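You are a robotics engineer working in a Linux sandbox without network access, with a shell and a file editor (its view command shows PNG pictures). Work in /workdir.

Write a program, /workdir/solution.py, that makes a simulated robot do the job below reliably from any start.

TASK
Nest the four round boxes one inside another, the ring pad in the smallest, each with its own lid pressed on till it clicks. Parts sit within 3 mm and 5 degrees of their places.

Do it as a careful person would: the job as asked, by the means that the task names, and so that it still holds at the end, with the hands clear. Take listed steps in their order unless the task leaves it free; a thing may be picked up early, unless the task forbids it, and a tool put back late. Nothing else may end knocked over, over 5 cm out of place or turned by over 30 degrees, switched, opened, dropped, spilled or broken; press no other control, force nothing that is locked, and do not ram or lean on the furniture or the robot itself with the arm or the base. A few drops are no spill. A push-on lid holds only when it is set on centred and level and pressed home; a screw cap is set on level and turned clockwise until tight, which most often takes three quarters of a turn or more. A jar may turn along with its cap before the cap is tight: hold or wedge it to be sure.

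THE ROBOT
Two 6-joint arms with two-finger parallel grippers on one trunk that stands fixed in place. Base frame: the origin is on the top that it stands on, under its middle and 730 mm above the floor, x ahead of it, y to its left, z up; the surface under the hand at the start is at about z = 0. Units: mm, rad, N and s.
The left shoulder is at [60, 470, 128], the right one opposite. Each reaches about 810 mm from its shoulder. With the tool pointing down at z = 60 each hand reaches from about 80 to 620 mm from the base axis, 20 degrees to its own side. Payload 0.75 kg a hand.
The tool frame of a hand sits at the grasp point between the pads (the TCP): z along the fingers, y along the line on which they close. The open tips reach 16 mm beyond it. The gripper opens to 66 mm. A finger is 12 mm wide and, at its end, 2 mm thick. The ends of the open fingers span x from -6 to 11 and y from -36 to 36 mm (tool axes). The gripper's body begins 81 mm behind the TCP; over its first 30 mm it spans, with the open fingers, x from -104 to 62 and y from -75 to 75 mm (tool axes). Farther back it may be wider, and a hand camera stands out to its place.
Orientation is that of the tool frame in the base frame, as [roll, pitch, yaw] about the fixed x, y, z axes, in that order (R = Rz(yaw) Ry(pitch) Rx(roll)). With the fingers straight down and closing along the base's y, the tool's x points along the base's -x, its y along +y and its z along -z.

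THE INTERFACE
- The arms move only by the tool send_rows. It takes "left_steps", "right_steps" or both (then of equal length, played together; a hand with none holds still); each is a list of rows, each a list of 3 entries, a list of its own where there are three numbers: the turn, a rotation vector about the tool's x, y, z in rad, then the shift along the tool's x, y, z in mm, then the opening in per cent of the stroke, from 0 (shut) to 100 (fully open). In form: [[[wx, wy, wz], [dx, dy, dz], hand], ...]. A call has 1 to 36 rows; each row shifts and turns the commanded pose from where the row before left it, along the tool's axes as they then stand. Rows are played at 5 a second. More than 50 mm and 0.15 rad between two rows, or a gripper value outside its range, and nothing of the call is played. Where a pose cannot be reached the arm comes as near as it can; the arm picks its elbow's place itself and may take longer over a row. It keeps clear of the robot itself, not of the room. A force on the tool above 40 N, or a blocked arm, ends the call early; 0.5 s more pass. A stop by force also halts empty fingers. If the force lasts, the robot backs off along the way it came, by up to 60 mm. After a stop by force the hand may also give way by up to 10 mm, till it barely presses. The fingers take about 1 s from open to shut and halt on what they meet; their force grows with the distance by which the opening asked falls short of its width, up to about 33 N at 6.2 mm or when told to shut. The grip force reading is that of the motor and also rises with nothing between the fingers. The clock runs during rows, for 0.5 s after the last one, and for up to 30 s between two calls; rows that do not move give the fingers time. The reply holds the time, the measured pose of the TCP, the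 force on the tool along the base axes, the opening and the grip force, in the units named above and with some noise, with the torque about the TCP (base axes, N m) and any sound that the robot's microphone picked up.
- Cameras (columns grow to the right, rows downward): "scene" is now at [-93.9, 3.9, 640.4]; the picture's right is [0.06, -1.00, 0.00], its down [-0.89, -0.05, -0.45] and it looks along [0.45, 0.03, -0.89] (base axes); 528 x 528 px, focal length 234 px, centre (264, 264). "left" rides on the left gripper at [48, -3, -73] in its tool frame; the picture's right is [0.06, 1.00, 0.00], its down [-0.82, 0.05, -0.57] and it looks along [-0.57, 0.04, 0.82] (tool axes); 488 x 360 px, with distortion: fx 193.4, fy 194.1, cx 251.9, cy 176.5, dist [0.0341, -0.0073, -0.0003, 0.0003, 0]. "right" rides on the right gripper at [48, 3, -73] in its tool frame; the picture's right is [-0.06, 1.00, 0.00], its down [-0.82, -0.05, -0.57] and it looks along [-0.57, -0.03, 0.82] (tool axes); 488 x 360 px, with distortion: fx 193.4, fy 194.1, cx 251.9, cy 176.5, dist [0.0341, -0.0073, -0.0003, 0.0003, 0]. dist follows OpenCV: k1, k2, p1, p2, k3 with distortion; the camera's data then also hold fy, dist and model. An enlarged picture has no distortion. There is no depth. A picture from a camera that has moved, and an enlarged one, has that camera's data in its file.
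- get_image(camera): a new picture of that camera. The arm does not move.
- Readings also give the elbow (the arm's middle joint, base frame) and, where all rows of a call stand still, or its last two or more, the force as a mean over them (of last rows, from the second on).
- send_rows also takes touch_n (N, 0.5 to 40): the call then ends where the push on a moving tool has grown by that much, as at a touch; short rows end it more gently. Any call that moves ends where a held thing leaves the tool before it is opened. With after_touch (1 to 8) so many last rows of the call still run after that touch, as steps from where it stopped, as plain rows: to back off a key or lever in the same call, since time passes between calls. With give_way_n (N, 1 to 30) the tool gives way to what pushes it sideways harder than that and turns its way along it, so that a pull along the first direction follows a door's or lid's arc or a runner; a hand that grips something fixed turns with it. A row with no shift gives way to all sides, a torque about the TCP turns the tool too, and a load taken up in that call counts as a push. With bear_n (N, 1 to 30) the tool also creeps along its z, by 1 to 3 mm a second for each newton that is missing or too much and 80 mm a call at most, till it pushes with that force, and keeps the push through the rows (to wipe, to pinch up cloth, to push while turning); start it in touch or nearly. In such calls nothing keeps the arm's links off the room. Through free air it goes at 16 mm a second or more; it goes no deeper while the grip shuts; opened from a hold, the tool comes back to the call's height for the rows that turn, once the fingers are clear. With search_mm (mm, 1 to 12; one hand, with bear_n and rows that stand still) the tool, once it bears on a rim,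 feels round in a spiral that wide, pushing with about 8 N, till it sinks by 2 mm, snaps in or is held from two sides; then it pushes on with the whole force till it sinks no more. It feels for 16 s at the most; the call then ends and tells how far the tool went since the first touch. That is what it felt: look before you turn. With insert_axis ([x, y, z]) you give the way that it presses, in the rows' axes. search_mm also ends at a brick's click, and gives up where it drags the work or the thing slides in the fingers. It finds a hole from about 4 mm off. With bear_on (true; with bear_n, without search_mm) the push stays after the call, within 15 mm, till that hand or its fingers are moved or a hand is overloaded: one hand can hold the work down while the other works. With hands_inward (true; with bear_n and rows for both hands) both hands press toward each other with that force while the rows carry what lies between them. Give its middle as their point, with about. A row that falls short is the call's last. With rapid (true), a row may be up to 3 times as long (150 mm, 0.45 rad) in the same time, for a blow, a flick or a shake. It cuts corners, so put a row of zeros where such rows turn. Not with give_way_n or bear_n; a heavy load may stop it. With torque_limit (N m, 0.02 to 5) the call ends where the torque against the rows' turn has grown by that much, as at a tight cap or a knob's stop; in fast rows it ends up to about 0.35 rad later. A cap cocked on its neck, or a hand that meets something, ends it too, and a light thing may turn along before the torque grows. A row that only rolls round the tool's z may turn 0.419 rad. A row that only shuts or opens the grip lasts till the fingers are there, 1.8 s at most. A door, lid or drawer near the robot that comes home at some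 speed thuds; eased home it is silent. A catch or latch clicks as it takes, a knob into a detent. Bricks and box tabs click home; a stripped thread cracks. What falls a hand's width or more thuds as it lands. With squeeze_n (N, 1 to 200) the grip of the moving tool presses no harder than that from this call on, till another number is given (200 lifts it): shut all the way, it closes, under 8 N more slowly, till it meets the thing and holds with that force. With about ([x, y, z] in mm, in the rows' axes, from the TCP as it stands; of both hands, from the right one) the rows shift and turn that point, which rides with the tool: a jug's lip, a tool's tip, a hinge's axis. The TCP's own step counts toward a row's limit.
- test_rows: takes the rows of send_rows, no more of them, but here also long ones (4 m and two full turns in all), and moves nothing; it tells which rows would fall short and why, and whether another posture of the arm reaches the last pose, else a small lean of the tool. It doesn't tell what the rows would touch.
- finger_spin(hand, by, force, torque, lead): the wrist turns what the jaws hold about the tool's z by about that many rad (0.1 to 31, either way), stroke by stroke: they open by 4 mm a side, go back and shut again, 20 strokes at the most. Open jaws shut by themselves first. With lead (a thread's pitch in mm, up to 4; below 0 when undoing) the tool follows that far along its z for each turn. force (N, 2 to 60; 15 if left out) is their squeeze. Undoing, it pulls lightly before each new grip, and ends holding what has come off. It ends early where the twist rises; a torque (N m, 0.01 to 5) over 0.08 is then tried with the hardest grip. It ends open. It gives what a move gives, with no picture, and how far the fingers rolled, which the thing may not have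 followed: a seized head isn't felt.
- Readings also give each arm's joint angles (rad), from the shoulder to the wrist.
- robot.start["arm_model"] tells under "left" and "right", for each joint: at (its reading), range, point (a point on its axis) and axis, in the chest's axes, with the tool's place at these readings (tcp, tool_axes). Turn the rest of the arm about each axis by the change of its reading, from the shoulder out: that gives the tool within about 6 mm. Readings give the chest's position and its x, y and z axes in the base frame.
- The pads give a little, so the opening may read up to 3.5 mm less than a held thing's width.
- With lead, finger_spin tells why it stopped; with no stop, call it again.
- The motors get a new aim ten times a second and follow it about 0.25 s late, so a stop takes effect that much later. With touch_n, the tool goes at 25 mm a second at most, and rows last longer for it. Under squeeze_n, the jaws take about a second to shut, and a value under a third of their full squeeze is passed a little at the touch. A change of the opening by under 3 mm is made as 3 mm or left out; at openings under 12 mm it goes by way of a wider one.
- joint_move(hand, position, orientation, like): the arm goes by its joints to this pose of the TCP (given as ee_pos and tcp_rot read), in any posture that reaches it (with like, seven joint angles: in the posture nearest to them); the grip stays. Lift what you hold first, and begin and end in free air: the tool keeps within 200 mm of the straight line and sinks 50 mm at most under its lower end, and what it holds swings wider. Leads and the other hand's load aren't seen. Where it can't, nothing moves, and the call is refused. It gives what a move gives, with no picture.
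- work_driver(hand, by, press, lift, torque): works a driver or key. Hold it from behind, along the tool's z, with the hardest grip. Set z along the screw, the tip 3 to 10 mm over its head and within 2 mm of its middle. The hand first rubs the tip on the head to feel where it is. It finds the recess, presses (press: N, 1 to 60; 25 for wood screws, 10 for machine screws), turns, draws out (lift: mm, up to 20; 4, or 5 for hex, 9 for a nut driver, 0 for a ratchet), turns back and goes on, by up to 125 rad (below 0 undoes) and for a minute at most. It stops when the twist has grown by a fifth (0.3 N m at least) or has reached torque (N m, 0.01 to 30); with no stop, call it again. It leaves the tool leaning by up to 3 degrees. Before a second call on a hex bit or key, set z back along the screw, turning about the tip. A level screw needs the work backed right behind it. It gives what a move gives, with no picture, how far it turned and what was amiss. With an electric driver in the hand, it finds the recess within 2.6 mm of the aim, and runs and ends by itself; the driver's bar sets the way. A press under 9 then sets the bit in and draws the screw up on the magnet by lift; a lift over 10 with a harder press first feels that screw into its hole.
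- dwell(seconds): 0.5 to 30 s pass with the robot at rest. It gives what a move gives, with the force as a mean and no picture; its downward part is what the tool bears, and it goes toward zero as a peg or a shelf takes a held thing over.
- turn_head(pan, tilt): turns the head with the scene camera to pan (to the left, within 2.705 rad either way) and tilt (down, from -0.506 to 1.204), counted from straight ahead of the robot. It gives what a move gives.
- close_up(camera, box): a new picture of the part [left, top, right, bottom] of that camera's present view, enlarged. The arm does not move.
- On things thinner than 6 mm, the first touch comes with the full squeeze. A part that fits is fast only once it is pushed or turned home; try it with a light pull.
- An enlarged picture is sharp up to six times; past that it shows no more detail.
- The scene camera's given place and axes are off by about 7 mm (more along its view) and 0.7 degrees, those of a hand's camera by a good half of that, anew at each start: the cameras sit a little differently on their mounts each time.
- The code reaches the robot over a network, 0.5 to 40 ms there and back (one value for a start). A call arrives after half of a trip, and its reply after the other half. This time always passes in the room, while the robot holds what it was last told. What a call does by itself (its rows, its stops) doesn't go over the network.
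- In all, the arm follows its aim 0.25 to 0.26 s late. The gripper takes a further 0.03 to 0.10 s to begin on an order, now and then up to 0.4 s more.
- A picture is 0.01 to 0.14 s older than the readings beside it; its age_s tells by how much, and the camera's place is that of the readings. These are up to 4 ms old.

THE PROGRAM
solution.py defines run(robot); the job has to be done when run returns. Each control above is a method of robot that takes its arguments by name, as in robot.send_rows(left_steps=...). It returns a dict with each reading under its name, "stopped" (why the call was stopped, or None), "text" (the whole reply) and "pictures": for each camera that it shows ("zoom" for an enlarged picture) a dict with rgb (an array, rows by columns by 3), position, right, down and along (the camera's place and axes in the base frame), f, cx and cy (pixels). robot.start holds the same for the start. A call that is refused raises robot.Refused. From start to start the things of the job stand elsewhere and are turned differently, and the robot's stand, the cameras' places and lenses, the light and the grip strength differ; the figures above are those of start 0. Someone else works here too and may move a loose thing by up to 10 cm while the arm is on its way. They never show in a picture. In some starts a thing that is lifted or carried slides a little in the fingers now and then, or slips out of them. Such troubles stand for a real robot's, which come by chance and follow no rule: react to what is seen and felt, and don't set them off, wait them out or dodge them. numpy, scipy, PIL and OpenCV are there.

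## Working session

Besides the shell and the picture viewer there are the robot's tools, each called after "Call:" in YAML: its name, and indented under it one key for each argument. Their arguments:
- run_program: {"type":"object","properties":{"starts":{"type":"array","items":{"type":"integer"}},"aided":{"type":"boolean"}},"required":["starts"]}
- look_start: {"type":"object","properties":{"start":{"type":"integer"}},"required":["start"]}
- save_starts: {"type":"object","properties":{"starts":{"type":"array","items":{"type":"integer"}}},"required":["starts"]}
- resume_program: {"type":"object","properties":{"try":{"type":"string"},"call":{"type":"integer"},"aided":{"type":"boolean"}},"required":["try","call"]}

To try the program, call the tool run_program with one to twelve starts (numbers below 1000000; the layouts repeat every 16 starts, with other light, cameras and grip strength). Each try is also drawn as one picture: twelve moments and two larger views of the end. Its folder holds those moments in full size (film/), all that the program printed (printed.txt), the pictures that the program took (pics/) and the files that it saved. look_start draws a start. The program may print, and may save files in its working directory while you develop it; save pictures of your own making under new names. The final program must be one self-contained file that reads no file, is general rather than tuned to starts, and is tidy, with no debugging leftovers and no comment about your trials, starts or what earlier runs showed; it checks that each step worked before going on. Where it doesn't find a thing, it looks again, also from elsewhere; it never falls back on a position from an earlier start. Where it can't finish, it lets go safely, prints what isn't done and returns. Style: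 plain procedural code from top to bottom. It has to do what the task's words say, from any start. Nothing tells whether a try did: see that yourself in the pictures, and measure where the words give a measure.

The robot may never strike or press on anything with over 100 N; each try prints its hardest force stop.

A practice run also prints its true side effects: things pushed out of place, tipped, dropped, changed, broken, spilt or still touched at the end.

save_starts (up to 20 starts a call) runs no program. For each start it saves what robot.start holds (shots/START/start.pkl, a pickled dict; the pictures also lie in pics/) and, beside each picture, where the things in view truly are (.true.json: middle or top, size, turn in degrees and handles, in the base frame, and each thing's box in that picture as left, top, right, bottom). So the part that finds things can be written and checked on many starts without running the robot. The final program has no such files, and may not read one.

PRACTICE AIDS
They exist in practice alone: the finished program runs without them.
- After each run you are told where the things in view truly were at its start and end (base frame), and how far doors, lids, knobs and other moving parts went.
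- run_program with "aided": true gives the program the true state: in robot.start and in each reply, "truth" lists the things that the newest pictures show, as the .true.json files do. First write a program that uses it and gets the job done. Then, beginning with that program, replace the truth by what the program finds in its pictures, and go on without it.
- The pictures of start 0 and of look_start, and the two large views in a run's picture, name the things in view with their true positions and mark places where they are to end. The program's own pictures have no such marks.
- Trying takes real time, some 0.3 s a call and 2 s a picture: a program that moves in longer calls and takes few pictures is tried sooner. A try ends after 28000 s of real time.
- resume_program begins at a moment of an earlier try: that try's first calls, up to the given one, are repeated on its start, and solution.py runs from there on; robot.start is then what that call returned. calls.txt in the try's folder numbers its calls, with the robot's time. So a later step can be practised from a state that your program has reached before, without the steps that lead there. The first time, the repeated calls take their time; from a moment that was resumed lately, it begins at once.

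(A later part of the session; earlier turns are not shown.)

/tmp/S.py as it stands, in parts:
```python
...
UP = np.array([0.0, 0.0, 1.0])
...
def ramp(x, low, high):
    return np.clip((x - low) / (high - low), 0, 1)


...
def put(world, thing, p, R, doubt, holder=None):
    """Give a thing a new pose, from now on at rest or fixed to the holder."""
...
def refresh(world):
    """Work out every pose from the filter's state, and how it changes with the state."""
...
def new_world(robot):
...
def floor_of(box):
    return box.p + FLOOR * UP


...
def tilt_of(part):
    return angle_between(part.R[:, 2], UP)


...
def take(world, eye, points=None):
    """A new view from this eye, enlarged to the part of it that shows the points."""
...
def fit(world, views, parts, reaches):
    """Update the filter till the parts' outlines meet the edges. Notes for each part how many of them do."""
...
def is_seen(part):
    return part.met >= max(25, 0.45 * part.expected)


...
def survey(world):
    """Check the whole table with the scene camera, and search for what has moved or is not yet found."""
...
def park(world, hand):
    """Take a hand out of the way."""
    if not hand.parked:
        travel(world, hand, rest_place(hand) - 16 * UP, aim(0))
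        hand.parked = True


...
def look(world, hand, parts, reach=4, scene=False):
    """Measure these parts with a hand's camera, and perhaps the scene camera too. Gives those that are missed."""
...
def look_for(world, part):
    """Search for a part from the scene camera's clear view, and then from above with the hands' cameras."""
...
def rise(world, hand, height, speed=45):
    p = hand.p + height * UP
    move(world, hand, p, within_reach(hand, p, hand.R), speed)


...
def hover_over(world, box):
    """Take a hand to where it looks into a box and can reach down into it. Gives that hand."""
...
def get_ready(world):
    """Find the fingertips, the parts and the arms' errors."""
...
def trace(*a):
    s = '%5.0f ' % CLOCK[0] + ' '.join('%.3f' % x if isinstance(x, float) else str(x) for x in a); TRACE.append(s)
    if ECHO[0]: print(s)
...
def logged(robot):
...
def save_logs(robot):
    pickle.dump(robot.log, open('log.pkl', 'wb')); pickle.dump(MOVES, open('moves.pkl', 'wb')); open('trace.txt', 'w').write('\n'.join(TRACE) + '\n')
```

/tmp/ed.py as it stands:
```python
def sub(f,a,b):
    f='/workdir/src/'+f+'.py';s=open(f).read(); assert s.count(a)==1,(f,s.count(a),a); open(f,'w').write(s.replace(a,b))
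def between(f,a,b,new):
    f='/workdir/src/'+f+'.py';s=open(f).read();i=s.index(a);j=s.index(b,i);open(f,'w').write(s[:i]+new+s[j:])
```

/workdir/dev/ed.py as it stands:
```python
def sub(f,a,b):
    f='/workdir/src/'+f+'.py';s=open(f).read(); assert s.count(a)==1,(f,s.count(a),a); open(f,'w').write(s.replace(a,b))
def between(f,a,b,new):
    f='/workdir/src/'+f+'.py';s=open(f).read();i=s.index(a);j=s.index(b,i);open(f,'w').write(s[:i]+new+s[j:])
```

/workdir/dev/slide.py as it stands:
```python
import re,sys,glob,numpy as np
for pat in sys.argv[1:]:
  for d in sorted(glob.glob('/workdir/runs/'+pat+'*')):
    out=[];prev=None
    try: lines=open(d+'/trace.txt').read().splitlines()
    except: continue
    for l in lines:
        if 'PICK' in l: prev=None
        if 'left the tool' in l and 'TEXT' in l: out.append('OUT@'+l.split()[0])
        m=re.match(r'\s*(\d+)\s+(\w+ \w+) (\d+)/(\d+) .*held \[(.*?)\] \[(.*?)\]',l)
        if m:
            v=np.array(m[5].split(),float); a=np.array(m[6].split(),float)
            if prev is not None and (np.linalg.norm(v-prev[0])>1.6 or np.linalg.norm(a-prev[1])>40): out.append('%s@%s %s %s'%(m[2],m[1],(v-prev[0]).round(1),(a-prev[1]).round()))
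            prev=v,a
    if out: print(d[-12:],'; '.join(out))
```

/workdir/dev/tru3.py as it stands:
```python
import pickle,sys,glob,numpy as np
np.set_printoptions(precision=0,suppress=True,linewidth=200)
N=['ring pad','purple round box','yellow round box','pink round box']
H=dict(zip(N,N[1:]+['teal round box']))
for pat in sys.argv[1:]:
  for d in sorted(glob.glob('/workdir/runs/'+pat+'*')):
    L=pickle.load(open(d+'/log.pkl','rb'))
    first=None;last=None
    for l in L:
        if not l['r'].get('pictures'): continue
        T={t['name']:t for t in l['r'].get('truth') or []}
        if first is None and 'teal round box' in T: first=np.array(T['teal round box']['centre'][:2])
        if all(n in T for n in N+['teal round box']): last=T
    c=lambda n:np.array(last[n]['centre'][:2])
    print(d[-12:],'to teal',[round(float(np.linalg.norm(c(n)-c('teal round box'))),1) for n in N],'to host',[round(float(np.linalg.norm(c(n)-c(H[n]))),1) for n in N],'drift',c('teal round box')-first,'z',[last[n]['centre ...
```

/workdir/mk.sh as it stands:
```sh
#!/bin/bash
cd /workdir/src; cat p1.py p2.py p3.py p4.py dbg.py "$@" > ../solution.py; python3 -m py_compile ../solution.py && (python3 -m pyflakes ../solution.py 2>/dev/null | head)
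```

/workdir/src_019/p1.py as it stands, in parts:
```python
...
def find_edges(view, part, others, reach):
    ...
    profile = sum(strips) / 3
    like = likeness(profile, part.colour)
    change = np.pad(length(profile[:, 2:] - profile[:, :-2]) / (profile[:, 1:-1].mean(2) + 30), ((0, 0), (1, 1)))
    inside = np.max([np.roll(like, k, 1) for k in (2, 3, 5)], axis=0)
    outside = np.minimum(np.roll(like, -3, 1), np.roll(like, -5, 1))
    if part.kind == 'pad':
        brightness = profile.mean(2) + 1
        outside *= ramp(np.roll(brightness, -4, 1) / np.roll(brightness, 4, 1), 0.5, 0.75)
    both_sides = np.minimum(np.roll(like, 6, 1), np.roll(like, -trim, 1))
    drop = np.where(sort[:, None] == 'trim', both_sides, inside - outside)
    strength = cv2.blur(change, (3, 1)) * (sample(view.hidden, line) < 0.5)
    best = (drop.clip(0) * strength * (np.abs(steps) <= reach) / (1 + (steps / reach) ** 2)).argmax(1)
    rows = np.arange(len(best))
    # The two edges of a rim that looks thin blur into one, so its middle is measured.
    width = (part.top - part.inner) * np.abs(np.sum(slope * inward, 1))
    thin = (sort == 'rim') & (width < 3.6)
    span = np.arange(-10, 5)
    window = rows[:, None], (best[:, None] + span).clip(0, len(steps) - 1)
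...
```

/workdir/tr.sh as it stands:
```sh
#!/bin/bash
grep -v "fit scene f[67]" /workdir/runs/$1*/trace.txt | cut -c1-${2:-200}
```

View /tmp/m.png

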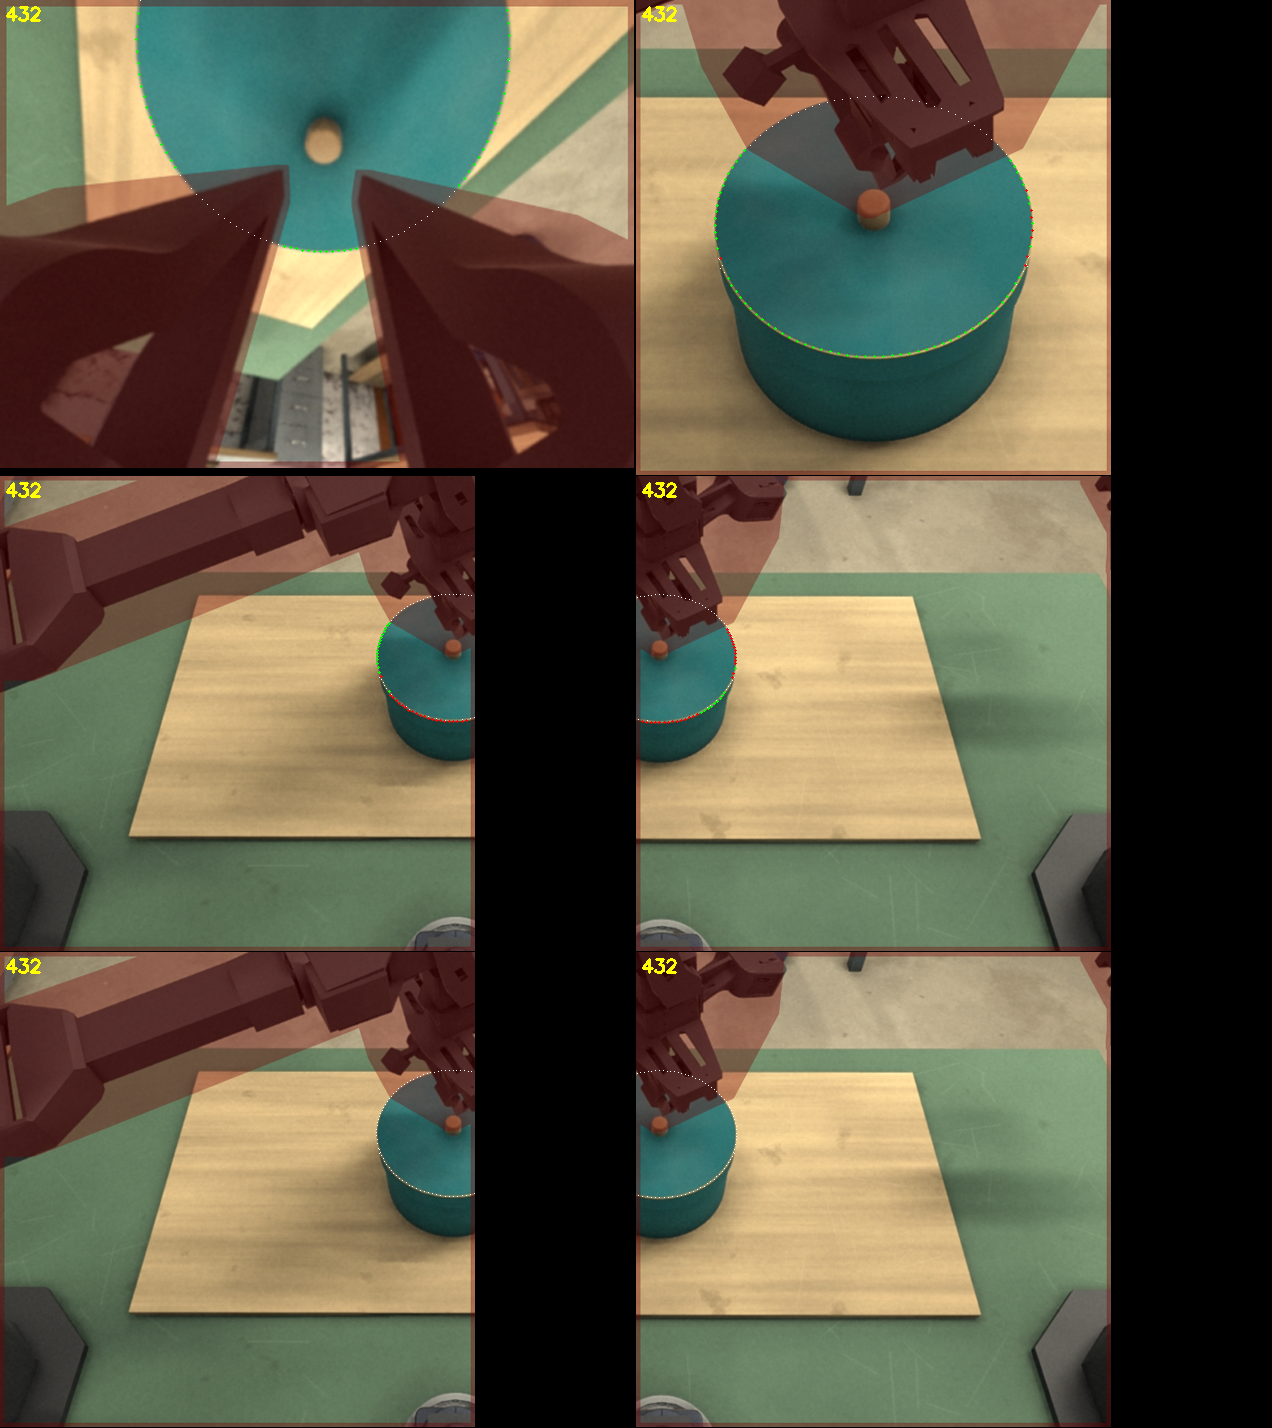

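Call:
run_program:
  starts: [31013,31014,31015,31016,31017,31018,31019,31020,31021,31022,31023,31024]
  aided: true

```text
start 31013: the program ran to its end; ended at 467 s after 323 calls; force stops 0; side effects: none; picture: runs/023_start31013/film.png
truly, at the start (base frame, mm): pink round box middle [170.0, -280.0, 45.0], turned -28.0 degrees; yellow round box middle [390.0, 170.0, 34.0], turned -90.0 degrees; purple round box middle [190.0, -120.0, 22.0], turned -90.0 degrees; ring pad middle [147.0, -23.0, 20.0], turned 41.0 degrees; teal round lid middle [219.0, 325.0, 28.0], turned 31.0 degrees; pink round lid middle [392.0, -256.0, 26.0], turned -48.0 degrees; yellow round lid middle [426.0, 288.0, 25.0], turned 28.0 degrees; purple round lid middle [405.0, -105.0, 23.0], turned -90.0 degrees; teal round box middle [295.0, 5.0, 57.0], turned -90.0 degrees; round box board middle [295.0, 5.0, 5.0], turned 90.0 degrees
truly, at the end (base frame, mm): teal round lid middle [295.0, 6.0, 103.0], turned 10.0 degrees
Trying again: the yellow box is not where it should be

start 31014: the program ran to its end; ended at 495 s after 327 calls; force stops 0; side effects: none; picture: runs/023_start31014/film.png
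truly, at the start (base frame, mm): pink round box middle [184.0, -282.0, 45.0], turned 88.0 degrees; yellow round box middle [450.0, 141.0, 34.0], turned 77.0 degrees; purple round box middle [159.0, -158.0, 22.0], turned 40.0 degrees; ring pad middle [175.0, 23.0, 20.0], turned 5.0 degrees; teal round lid middle [223.0, 302.0, 28.0], turned -56.0 degrees; pink round lid middle [353.0, -273.0, 26.0], turned 5.0 degrees; yellow round lid middle [441.0, 296.0, 25.0], turned 149.0 degrees; purple round lid middle [435.0, -95.0, 23.0], turned 74.0 degrees; teal round box middle [295.0, 5.0, 57.0], turned -90.0 degrees; round box board middle [295.0, 5.0, 5.0], turned 90.0 degrees
truly, at the end (base frame, mm): teal round lid middle [295.0, 6.0, 103.0], turned -74.0 degrees
Trying again: the grey pad is not where it should be

start 31015: the program ran to its end; ended at 584 s after 387 calls; force stops 0; side effects: none; picture: runs/023_start31015/film.png
truly, at the start (base frame, mm): pink round box middle [246.0, -269.0, 45.0], turned -157.0 degrees; yellow round box middle [479.0, 212.0, 34.0], turned -130.0 degrees; purple round box middle [206.0, 89.0, 22.0], turned 124.0 degrees; ring pad middle [230.0, -9.0, 20.0], turned 103.0 degrees; teal round lid middle [280.0, 344.0, 28.0], turned -42.0 degrees; pink round lid middle [432.0, -281.0, 25.0], turned 139.0 degrees; yellow round lid middle [486.0, 356.0, 23.0], turned -148.0 degrees; purple round lid middle [480.0, 79.0, 23.0], turned 104.0 degrees; teal round box middle [345.0, 55.0, 57.0], turned -90.0 degrees; round box board middle [345.0, 55.0, 5.0], turned 90.0 degrees
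truly, at the end (base frame, mm): teal round lid middle [345.0, 52.0, 103.0], turned -68.0 degrees; teal round box middle [345.0, 52.0, 57.0], turned -92.0 degrees; round box board middle [345.0, 55.0, 5.0], turned 90.0 degrees

start 31016: the program ran to its end; ended at 552 s after 362 calls; force stops 0; side effects: none; picture: runs/023_start31016/film.png
truly, at the start (base frame, mm): pink round box middle [172.0, -287.0, 44.0], turned 177.0 degrees; yellow round box middle [460.0, 138.0, 34.0], turned -161.0 degrees; purple round box middle [219.0, -97.0, 22.0], turned -28.0 degrees; ring pad middle [230.0, -13.0, 20.0], turned -103.0 degrees; teal round lid middle [278.0, 210.0, 28.0], turned 81.0 degrees; pink round lid middle [334.0, -379.0, 26.0], turned -13.0 degrees; yellow round lid middle [467.0, 262.0, 25.0], turned -69.0 degrees; purple round lid middle [503.0, -159.0, 23.0], turned 27.0 degrees; teal round box middle [345.0, -45.0, 57.0], turned -90.0 degrees; round box board middle [345.0, -45.0, 5.0], turned 90.0 degrees
truly, at the end (base frame, mm): teal round lid middle [345.0, -44.0, 103.0], turned 69.0 degrees; teal round box middle [345.0, -44.0, 57.0], turned -90.0 degrees; round box board middle [345.0, -45.0, 5.0], turned 90.0 degrees

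start 31017: the program ran to its end; ended at 442 s after 307 calls; force stops 0; side effects: none; picture: runs/023_start31017/film.png
truly, at the start (base frame, mm): pink round box middle [204.0, -212.0, 45.0], turned 162.0 degrees; yellow round box middle [486.0, 155.0, 34.0], turned -7.0 degrees; purple round box middle [201.0, -93.0, 22.0], turned -114.0 degrees; ring pad middle [212.0, 9.0, 20.0], turned 126.0 degrees; teal round lid middle [270.0, 321.0, 28.0], turned -61.0 degrees; pink round lid middle [448.0, -273.0, 26.0], turned -54.0 degrees; yellow round lid middle [493.0, 330.0, 21.0], turned -35.0 degrees; purple round lid middle [495.0, -4.0, 23.0], turned -151.0 degrees; teal round box middle [345.0, 5.0, 57.0], turned -90.0 degrees; round box board middle [345.0, 5.0, 5.0], turned 90.0 degrees
truly, at the end (base frame, mm): teal round lid middle [344.0, 5.0, 103.0], turned -84.0 degrees

start 31018: the program ran to its end; ended at 462 s after 311 calls; force stops 0; side effects: none; picture: runs/023_start31018/film.png
truly, at the start (base frame, mm): pink round box middle [202.0, -271.0, 45.0], turned -104.0 degrees; yellow round box middle [420.0, 203.0, 34.0], turned 169.0 degrees; purple round box middle [160.0, 37.0, 22.0], turned -93.0 degrees; ring pad middle [170.0, 110.0, 20.0], turned -90.0 degrees; teal round lid middle [233.0, 240.0, 28.0], turned -90.0 degrees; pink round lid middle [373.0, -277.0, 26.0], turned -74.0 degrees; yellow round lid middle [403.0, 331.0, 25.0], turned -128.0 degrees; purple round lid middle [413.0, -57.0, 23.0], turned 2.0 degrees; teal round box middle [295.0, 5.0, 57.0], turned -90.0 degrees; round box board middle [295.0, 5.0, 5.0], turned 90.0 degrees
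truly, at the end (base frame, mm): teal round lid middle [295.0, 5.0, 103.0], turned -101.0 degrees

start 31019: the program ran to its end; ended at 541 s after 356 calls; force stops 0; side effects: none; picture: runs/023_start31019/film.png
truly, at the start (base frame, mm): pink round box middle [213.0, -243.0, 45.0], turned -172.0 degrees; yellow round box middle [471.0, 153.0, 34.0], turned -4.0 degrees; purple round box middle [201.0, -62.0, 22.0], turned -113.0 degrees; ring pad middle [205.0, 10.0, 20.0], turned 138.0 degrees; teal round lid middle [268.0, 142.0, 28.0], turned -173.0 degrees; pink round lid middle [415.0, -232.0, 26.0], turned 21.0 degrees; yellow round lid middle [432.0, 289.0, 24.0], turned 4.0 degrees; purple round lid middle [497.0, -91.0, 23.0], turned 58.0 degrees; teal round box middle [345.0, -45.0, 57.0], turned -90.0 degrees; round box board middle [345.0, -45.0, 5.0], turned 90.0 degrees
truly, at the end (base frame, mm): teal round lid middle [346.0, -43.0, 103.0], turned -176.0 degrees; teal round box middle [346.0, -43.0, 57.0], turned -91.0 degrees; round box board middle [345.0, -45.0, 5.0], turned 90.0 degrees

start 31020: the program ran to its end; ended at 454 s after 309 calls; force stops 0; side effects: none; picture: runs/023_start31020/film.png
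truly, at the start (base frame, mm): pink round box middle [171.0, -289.0, 45.0], turned -91.0 degrees; yellow round box middle [438.0, 137.0, 34.0], turned -176.0 degrees; purple round box middle [155.0, -62.0, 22.0], turned -47.0 degrees; ring pad middle [170.0, 110.0, 20.0], turned -90.0 degrees; teal round lid middle [220.0, 304.0, 28.0], turned 39.0 degrees; pink round lid middle [430.0, -297.0, 24.0], turned 83.0 degrees; yellow round lid middle [450.0, 303.0, 23.0], turned 23.0 degrees; purple round lid middle [460.0, 38.0, 22.0], turned -144.0 degrees; teal round box middle [295.0, 5.0, 57.0], turned -90.0 degrees; round box board middle [295.0, 5.0, 5.0], turned 90.0 degrees
truly, at the end (base frame, mm): teal round lid middle [295.0, 6.0, 103.0], turned 20.0 degrees

start 31021: the program ran to its end; ended at 517 s after 335 calls; force stops 0; side effects: none; picture: runs/023_start31021/film.png
truly, at the start (base frame, mm): pink round box middle [248.0, -228.0, 45.0], turned -13.0 degrees; yellow round box middle [384.0, 109.0, 34.0], turned -10.0 degrees; purple round box middle [214.0, -15.0, 22.0], turned 147.0 degrees; ring pad middle [220.0, 60.0, 20.0], turned -90.0 degrees; teal round lid middle [268.0, 269.0, 28.0], turned 11.0 degrees; pink round lid middle [453.0, -368.0, 25.0], turned 51.0 degrees; yellow round lid middle [471.0, 248.0, 25.0], turned -64.0 degrees; purple round lid middle [478.0, -80.0, 23.0], turned 81.0 degrees; teal round box middle [345.0, -45.0, 57.0], turned -90.0 degrees; round box board middle [345.0, -45.0, 5.0], turned 90.0 degrees
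truly, at the end (base frame, mm): teal round lid middle [344.0, -44.0, 103.0], turned -3.0 degrees; teal round box middle [344.0, -44.0, 57.0], turned -89.0 degrees
Trying again: the purple lid is not where it should be

start 31022: the program ran to its end; ended at 480 s after 326 calls; force stops 0; side effects: none; picture: runs/023_start31022/film.png
truly, at the start (base frame, mm): pink round box middle [127.0, -276.0, 44.0], turned 149.0 degrees; yellow round box middle [439.0, 66.0, 34.0], turned -23.0 degrees; purple round box middle [183.0, -140.0, 22.0], turned -117.0 degrees; ring pad middle [145.0, -15.0, 20.0], turned -153.0 degrees; teal round lid middle [217.0, 234.0, 28.0], turned -78.0 degrees; pink round lid middle [378.0, -177.0, 26.0], turned 97.0 degrees; yellow round lid middle [435.0, 235.0, 25.0], turned 123.0 degrees; purple round lid middle [260.0, -201.0, 23.0], turned 98.0 degrees; teal round box middle [295.0, 5.0, 57.0], turned -90.0 degrees; round box board middle [295.0, 5.0, 5.0], turned 90.0 degrees
truly, at the end (base frame, mm): teal round lid middle [295.0, 5.0, 103.0], turned -85.0 degrees

start 31023: the program ran to its end; ended at 552 s after 359 calls; force stops 0; side effects: none; picture: runs/023_start31023/film.png
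truly, at the start (base frame, mm): pink round box middle [182.0, -294.0, 45.0], turned -43.0 degrees; yellow round box middle [510.0, 117.0, 33.0], turned 24.0 degrees; purple round box middle [216.0, -152.0, 22.0], turned 16.0 degrees; ring pad middle [249.0, 67.0, 20.0], turned 167.0 degrees; teal round lid middle [283.0, 190.0, 28.0], turned -90.0 degrees; pink round lid middle [400.0, -295.0, 26.0], turned -5.0 degrees; yellow round lid middle [445.0, 230.0, 25.0], turned -90.0 degrees; purple round lid middle [480.0, -127.0, 23.0], turned -44.0 degrees; teal round box middle [345.0, -45.0, 57.0], turned -90.0 degrees; round box board middle [345.0, -45.0, 5.0], turned 90.0 degrees
truly, at the end (base frame, mm): teal round lid middle [345.0, -43.0, 103.0], turned -100.0 degrees; teal round box middle [345.0, -43.0, 57.0], turned -89.0 degrees; round box board middle [345.0, -45.0, 5.0], turned 90.0 degrees

start 31024: the program ran to its end; ended at 499 s after 340 calls; force stops 0; side effects: none; picture: runs/023_start31024/film.png
truly, at the start (base frame, mm): pink round box middle [151.0, -274.0, 45.0], turned 16.0 degrees; yellow round box middle [401.0, 136.0, 34.0], turned -106.0 degrees; purple round box middle [118.0, -97.0, 22.0], turned 144.0 degrees; ring pad middle [100.0, -25.0, 20.0], turned -48.0 degrees; teal round lid middle [177.0, 292.0, 28.0], turned -169.0 degrees; pink round lid middle [354.0, -170.0, 26.0], turned 98.0 degrees; yellow round lid middle [348.0, 330.0, 25.0], turned 98.0 degrees; purple round lid middle [402.0, 10.0, 23.0], turned -98.0 degrees; teal round box middle [245.0, 5.0, 57.0], turned -90.0 degrees; round box board middle [245.0, 5.0, 5.0], turned 90.0 degrees
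truly, at the end (base frame, mm): teal round lid middle [246.0, 6.0, 103.0], turned 180.0 degrees
```

```bash
cd /workdir; cat > chk.sh <<'E'
#!/bin/bash
cd /workdir; python3 dev/tru3.py $1 | sed 's/\.0//g; s/z \[31, 31, 39, 48\] tilt 0 lids \[47, 66, 84, 103\]/OK/'; python3 dev/slide.py $1
for d in runs/$1*; do s=$(grep -E "TROUBLE|MISSED|thud|STEP.* [2-9]$" $d/trace.txt | sed -E 's/ +/ /g' | cut -c1-60 | tr '\n' '|'); [ -n "$s" ] && echo "$(basename $d | cut -c10-) $s"; done
E
chmod +x chk.sh; ./chk.sh 023; cat > dev/marg.py <<'E'
import re,sys,glob,numpy as np,collections
R=collections.defaultdict(list);P=[]
for pat in sys.argv[1:]:
  for d in sorted(glob.glob('/workdir/runs/'+pat+'*')):
    lines=open(d+'/trace.txt').read().splitlines()
    for i,l in enumerate(lines):
        m=re.match(r'\s*(\d+)\s+(\w+ \w+) (\d+)/(\d+) \[',l)
        if m and int(m[4])>0:
            nxt=' '.join(lines[i+1:i+4])
            key=m[2]+(' held' if 'held' in l else ' result' if 'RESULT '+m[2] in nxt else ' closed' if 'CLOSED' in nxt else '')
            R[key].append((int(m[3])/int(m[4]),int(m[3]),int(m[4]),d[-9:],m[1]))
        m=re.match(r'\s*(\d+) press (\S+) .*\] \[(.*)\] True',l)
        if m: P.append(float(m[2]))
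for k,v in sorted(R.items()):
    print('%-18s n=%d'%(k,len(v)),'ratio',['%d/%d %s@%s'%x[1:] for x in sorted(x for x in v if x[2]>=40)[:3]],'fewest',['%d/%d %s@%s'%x[1:] for x in sorted(v,key=lambda x:x[1])[:1]])
print('press depth',np.percentile(P,[0,50,90,99,100]))
E
python3 dev/marg.py 019 020 022 023 | sed "s/'//g; s/start//g; s/tart//g"
```

```text
3_start31013 to teal [1.4, 0, 1, 0] to host [1.4, 1, 1, 0] drift [0. 1.] OK
3_start31014 to teal [1, 0, 1, 0] to host [1, 1, 1, 0] drift [0. 1.] OK
3_start31015 to teal [1.4, 1.4, 2.2, 1.4] to host [0, 1, 1, 1.4] drift [ 0. -3.] OK
3_start31016 to teal [1, 1, 0, 1] to host [1.4, 1, 1, 1] drift [0. 1.] OK
3_start31017 to teal [1.4, 0, 0, 1] to host [1.4, 0, 1, 1] drift [-1.  0.] OK
3_start31018 to teal [2.2, 1, 1, 0] to host [1.4, 0, 1, 0] drift [0. 0.] OK
3_start31019 to teal [2.2, 1, 0, 1] to host [1.4, 1, 1, 1] drift [1. 2.] OK
3_start31020 to teal [1.4, 1.4, 1, 1] to host [0, 2.2, 0, 1] drift [0. 1.] OK
3_start31021 to teal [1, 0, 1, 1] to host [1, 1, 1.4, 1] drift [-1.  1.] OK
3_start31022 to teal [1, 1, 1, 0] to host [0, 0, 1, 0] drift [0. 0.] OK
3_start31023 to teal [1.4, 0, 1, 1] to host [1.4, 1, 1.4, 1] drift [0. 2.] OK
3_start31024 to teal [1.4, 1, 1, 1] to host [1, 1.4, 0, 1] drift [1. 1.] OK
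3_start31013 purple lid@89 [-0.7  0.  -1. ] [42.  1.]
3_start31016 purple lid@91 [-0.8 -0.  -1.1] [46.  1.]
3_start31017 purple lid@90 [ 1.4  0.1 -1.1] [-24.  -1.]
3_start31018 purple lid@108 [-0.9 -0.  -0.7] [44.  0.]
3_start31019 yellow lid@330 [ 1.3 -0.2  3.6] [-3. -1.]; pink lid@411 [0.6 0.2 4.2] [-6.  2.]
3_start31020 teal lid@425 [ 0.3 -0.2  3.8] [-3.  6.]
3_start31021 pink box@154 [1.1 0.2 4.4] [3. 2.]; teal lid@481 [0.2 0.  2.9] [ -3. -13.]
3_start31022 yellow lid@279 [ 0.5 -0.2  4.1] [ 0. -4.]
31013  155 TROUBLE the yellow box is not where it should be|
31014  38 TROUBLE the grey pad is not where it should be| 47 MISSED grey pad 4 142|
31015  37 MISSED grey pad 78 249|
31021  84 TROUBLE the purple lid is not where it should be|
grey pad           n=93 ratio [0/138 31014@38, 106/138 31019@47, 103/134 31019@44] fewest [0/138 31014@38]
grey pad held      n=184 ratio [70/103 9_49@64, 73/106 2001@62, 77/107 _101@53] fewest [62/62 _108@66]
grey pad result    n=48 ratio [30/40 9_62@82, 49/60 31019@73, 46/53 2002@71] fewest [29/34 9_62@67]
pink box           n=586 ratio [0/167 2002@120, 154/292 2001@190, 37/68 _106@205] fewest [0/167 2002@120]
pink box held      n=233 ratio [48/65 _105@148, 181/244 _112@149, 93/124 31017@132] fewest [32/36 _102@126]
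pink box result    n=46 ratio [139/176 9_73@158, 159/201 2005@146, 160/197 _101@156] fewest [124/130 _102@150]
pink lid           n=192 ratio [65/78 _111@472, 75/87 9_50@439, 62/71 2009@394] fewest [56/56 _109@385]
pink lid closed    n=46 ratio [142/161 31020@374, 100/111 2003@424, 115/126 9_49@406] fewest [96/100 _112@394]
pink lid held      n=234 ratio [142/180 _105@416, 138/171 2007@391, 107/132 9_58@358] fewest [72/78 _109@435]
pink lid result    n=49 ratio [132/155 9_49@428, 143/162 _101@382, 131/148 2003@446] fewest [112/124 _109@455]
purple box         n=325 ratio [60/70 2002@94, 69/79 9_50@96, 94/107 _103@105] fewest [16/17 2004@110]
purple lid         n=205 ratio [0/158 _101@70, 0/165 31021@84, 46/110 _112@76] fewest [0/158 _101@70]
purple lid closed  n=46 ratio [112/136 9_49@129, 187/223 9_73@121, 143/168 2007@127] fewest [97/107 _102@112]
purple lid held    n=427 ratio [32/84 31017@228, 39/102 _107@94, 43/86 31017@228] fewest [32/84 31017@228]
purple lid result  n=55 ratio [86/182 2001@241, 93/193 _106@268, 84/170 9_58@259] fewest [84/170 9_58@259]
teal box           n=466 ratio [106/140 31017@148, 184/236 2001@152, 125/159 2009@154] fewest [67/67 9_64@446]
teal lid           n=94 ratio [43/52 _107@506, 54/62 _108@431, 56/58 2001@393] fewest [39/39 9_58@418]
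teal lid closed    n=46 ratio [113/139 2010@470, 120/147 31017@435, 115/140 2003@506] fewest [110/124 9_58@458]
teal lid held      n=185 ratio [100/162 2003@476, 108/173 2002@545, 105/166 9_60@422] fewest [98/115 9_58@436]
yellow box         n=527 ratio [0/202 31013@155, 4/169 9_58@177, 21/40 _108@278] fewest [0/202 31013@155]
yellow box held    n=245 ratio [109/143 31024@188, 109/135 _109@236, 119/147 31019@241] fewest [109/135 _109@236]
yellow box result  n=60 ratio [141/164 9_58@219, 183/212 31019@248, 277/316 2001@206] fewest [141/164 9_58@219]
yellow lid         n=192 ratio [84/109 2012@288, 54/70 31016@406, 81/105 _106@276] fewest [54/70 31016@406]
yellow lid closed  n=46 ratio [154/186 _105@348, 155/187 31017@289, 111/133 2010@328] fewest [101/107 31022@305]
yellow lid held    n=234 ratio [142/188 2009@299, 124/159 _106@293, 117/149 2010@308] fewest [60/65 31022@317]
yellow lid result  n=50 ratio [133/162 31021@386, 129/157 2011@429, 146/174 _101@312] fewest [113/134 9_61@393]
press depth [ 8.   13.   20.25 23.   25.5 ]
```

```bash
cd /workdir; python3 dev/replay.py 022_start2001 241 241 | head -5; cp /tmp/m.png /tmp/a.png; python3 dev/replay.py 023_start31017 228 228 | head -8; python3 - <<'E'
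import cv2,numpy as np
a=cv2.imread('/tmp/a.png')[:476];b=cv2.imread('/tmp/m.png')[:476]
cv2.imwrite('/tmp/m.png',np.vstack([a,b]))
E
./tr.sh 023_start31014 150 | awk '$1>=36 && $1<=52' | grep -v move | uniq | cut -c1-150 | head -50
```

```text
  241    fit left f348 teb:139/147 pib:103/109 yeb:187/205 pul:86/182
  241    dz purple lid 0.816 0.029
  241    purple lid 86/182 [280.    -1.07  33.09] axis [-0. -0.]
  241    yellow box 187/205 [279.96  -1.24  15.01] axis [0. 0.]
  241 RESULT purple lid [0.05 0.17 0.03] 0.000
  228    fit right f340 teb:157/157 pib:71/80 yeb:159/186 pul:43/86
  228    purple lid 43/86 [363.57   8.45  37.07] axis [-2. -4.] held [ 1.96 -0.09 17.06] [-165.   -0.]
  228    yellow box 159/186 [363.86   9.03  15.01] axis [ 0. -0.]
  228    fit right f285 teb:157/157 pib:99/121 yeb:148/183 pul:32/84
  228    purple lid 32/84 [363.7    8.55  36.82] axis [ -8. -11.] held [ 1.9  -0.1  17.32] [-156.    1.]
  228    yellow box 148/183 [363.92   9.1   15.01] axis [ 0. -0.]
   38    fit right f488 teb:22/22 grp:0/138
   38    fit right f488 teb:22/22
   38    grey pad 0/138 [173.8   21.33   8.99] axis [-0. -0.]
   38    fit right f193 grp:33/62
   38    fit right f193 grp:34/62
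   38    fit right f193 grp:22/66
   38    fit right f193 
   38 TROUBLE the grey pad is not where it should be
   47 MISSED grey pad 4 142
   47    dz grey pad -1.237 0.000
   47 STEP the ring pad in the purple box 1
   47 CHECKPOINT insert_pad_grey_1 call 27
   47 PICK grey pad right lean 0.087 side 0 bearings 0.734 1.271 cost 1.923
```

View /tmp/m.png

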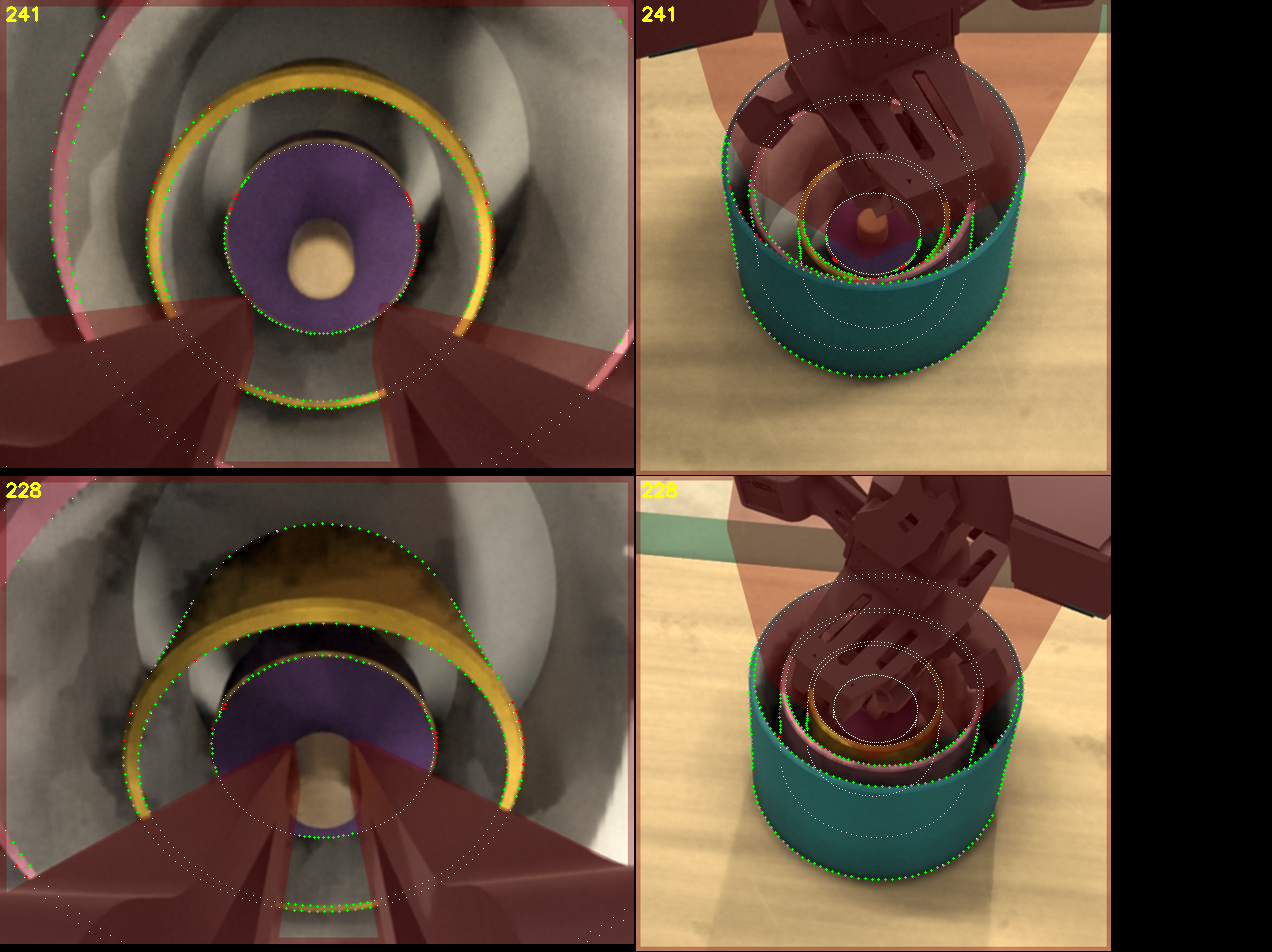

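```bash
cd /workdir; python3 - <<'E'
import sys; sys.path.insert(0,'dev')
from ed import *
sub('p1',"""    both_sides = np.minimum(np.roll(like, 6, 1), np.roll(like, -trim, 1))
""","""    shaded = np.maximum(like, ramp(profile.max(2), 50, 30))
    both_sides = np.minimum(np.roll(like, 6, 1), np.roll(shaded, -trim, 1))
""")
E
./mk.sh; cat dev/bench.py | head -50; cat dev/st.py
```

```text
"""bench.py RUNGLOB t1 [draw t0] : open-loop replay of the current source on logged pictures; traces go to /tmp/bench/"""
import os;os.environ['OMP_NUM_THREADS']=os.environ['OPENBLAS_NUM_THREADS']='1'
from off import *
cv2.setNumThreads(1)
class Done(BaseException): pass
def sig(name,kw):
    if name!='send_rows': return (name,kw.get('hand'))
    h='left' if 'left_steps' in kw else 'right'
    return (h,round(kw[h+'_steps'][-1][2])>0 and round(kw[h+'_steps'][-1][2]/8),)
def go(d,t1=1e9,t0=None,src=None,edit=None):
    src=src or open('/workdir/solution.py').read()
    if edit: src=edit(src)
    S=types.ModuleType('S');exec(compile(src,'/workdir/solution.py','exec'),S.__dict__)
    L=loadlog(d);k=[0];last=[None,L[0]['r']];W=[None]
    nw=S.new_world
    def new_world(r): W[0]=nw(r);return W[0]
    S.new_world=new_world
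    picks=[l.split() for l in open(d+'/trace.txt') if ' PICK ' in l];pk=S.pick
    def pick(world,part,plan,*a):
        w=next((w for w in picks if float(w[0])>=S.CLOCK[0]-1.5 and w[2]+' '+w[3]==part.name),None)
        if w:
            plan.hand=[h for h in world.hands if h.name==w[4]][0];plan.grasp=S.new_grasp(part,float(w[6]),int(w[8]));plan.taking,plan.bearing=float(w[10]),float(w[11])
        return pk(world,part,plan,*a)
    S.pick=pick
    ispic=lambda i:L[i]['call'] in('get_image','close_up')
    def step():
        k[0]+=1
        if k[0]>=len(L) or L[k[0]]['r'].get('time',0)>t1+.5: raise Done
        if not ispic(k[0]): last[:]=sig(L[k[0]]['call'],L[k[0]]['kw']),L[k[0]]['r']
    def call(name):
        def f(**kw):
            if k[0]+1>=len(L): raise Done
            if name in('get_image','close_up'):
                skipped=False
                while not ispic(k[0]+1):
                    step();skipped=True;S.note(W[0],last[1])
                    if k[0]+1>=len(L): raise Done
                step();e=L[k[0]]
                if e['kw']['camera']!=kw['camera']: S.trace('DIVERGED',k[0],kw,e['kw']);raise Done
                p=pic(d,k[0],next(iter(e['r']['pictures'])))
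                return dict(e['r'],pictures={'zoom':p,kw['camera']:p})
            s=sig(name,kw);j=k[0]+1
            while j<len(L) and not ispic(j) and sig(L[j]['call'],L[j]['kw'])!=s: j+=1
            if j<len(L) and not ispic(j) and (j==k[0]+1 or s!=last[0]):
                while k[0]<j: step()
            elif s!=last[0] and not ispic(k[0]+1): step()
            return dict(last[1],pictures={})
        return f
    robot=types.SimpleNamespace(start=start_of(d,L),Refused=KeyError,**{n:call(n) for n in ('send_rows','test_rows','get_image','close_up','joint_move','dwell','turn_head')})
    ims=[]
"""stat.py DIRGLOB : met ratios per part and camera, z at pick"""
import sys,glob,re,collections,numpy as np
R=collections.defaultdict(list);Z=collections.defaultdict(list);H=collections.defaultdict(list);Q=collections.defaultdict(list)
for f in sorted(g for a in sys.argv[1:] for g in glob.glob(a+'/trace.txt')):
    lines=open(f).read().splitlines();run=f.split('/')[-2][-2:];part=None;n=0
    for i,l in enumerate(lines):
        w=l.split()
        if w[1]=='STEP':
            for j in range(i-1,0,-1):
                if 'fit scene' in lines[j] and lines[j].count(':')>1:
                    for k,a,b in re.findall(r'(\w+):(\d+)/(\d+)',lines[j]):
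                        if int(b)>=40 and not any('CLOSED '+{'pul':'purple','yel':'yellow','pil':'pink'}.get(k,'x') in x for x in lines[:i]): R['scene',k].append(int(a)/int(b))
                    break
                if ' move' in lines[j]: break
        if w[1]=='PICK': part=w[2]+' '+w[3];n=0;closed=any('CLOSED '+part in x for x in lines[:i])
        m=re.match(r' *\d+ +(\w+ \w+) (\d+)/(\d+) \[([^\]]*)\] axis \[([^\]]*)\](.*)',l)
        if m:
            nm=m[1]+(' closed' if any('CLOSED '+m[1] in x for x in lines[:i]) else '');p=np.array(m[4].split(),float)
            if int(m[3])>=40: R['held' if 'held' in m[6] else 'hand',nm].append(int(m[2])/int(m[3]))
            if m[1]==part:
                n+=1
                if n==2 and 'held' not in m[6]: Z[nm].append(p[2])
        if w[1] in('RESULT','CLOSED'): Q[w[1],w[2],w[3]].append(np.array(re.search(r'\[(.*)\]',l)[1].split(),float)[2])
        if w[1] in('DIVERGED','TROUBLE','MISSED'): print(run,l[:110])
for k in sorted(R): print(k,len(R[k]),np.percentile(R[k],[0,5,25,50]).round(2))
for k in sorted(Z): print('z',k,np.round(Z[k],1),'median %.2f'%np.median(Z[k]))
for k in sorted(Q): print(k,np.round(Q[k],1))
```

```bash
cd /workdir; cat > src/x5.py <<'E'


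def run(robot):
    robot = logged(robot); world = new_world(robot)
    try:
        get_ready(world)
        for hand in world.hands: park(world, hand)
        survey(world)
        pad, box = world.parts['grey pad'], world.parts['purple box']
        look_for(world, box)
        def only_floor(views, tag):
            keep = world.state.copy(), world.cov.copy(), pad.base
            for tilt in (0.004, 0.12):
                world.state, world.cov = keep[0].copy(), keep[1].copy(); pad.known = True
                put(world, pad, floor_of(box), np.eye(3), [40, 40, 2.5, tilt, tilt, 0.001])
                fit(world, views, [pad], (20, 15, 10, 7, 4, 2, 1, 0))
                trace('EMPTY', tag, pad.met, pad.expected, is_seen(pad), pad.p - floor_of(box), tilt_of(pad))
            world.state, world.cov, pad.base = keep; refresh(world)
        only_floor(world.views, 'scene')
        hand = hover_over(world, box)
        look(world, hand, [box], 8)
        for up in (0, 14, 30):
            if up: rise(world, hand, up)
            only_floor([take(world, hand.eye)], 'wide')
            put(world, pad, floor_of(box) + 2 * UP, np.eye(3), [1.5, 1.5, 6, 0.1, 0.1, 0.001])
            look(world, hand, [pad, box], 8, True)
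            trace('EMPTY', 'check', pad.met, pad.expected, is_seen(pad), pad.p - floor_of(box), tilt_of(pad))
    finally:
        save_logs(robot)
E
./mk.sh x5.py && python3 -c "import solution; print('ok')"
```

```text
ok
```

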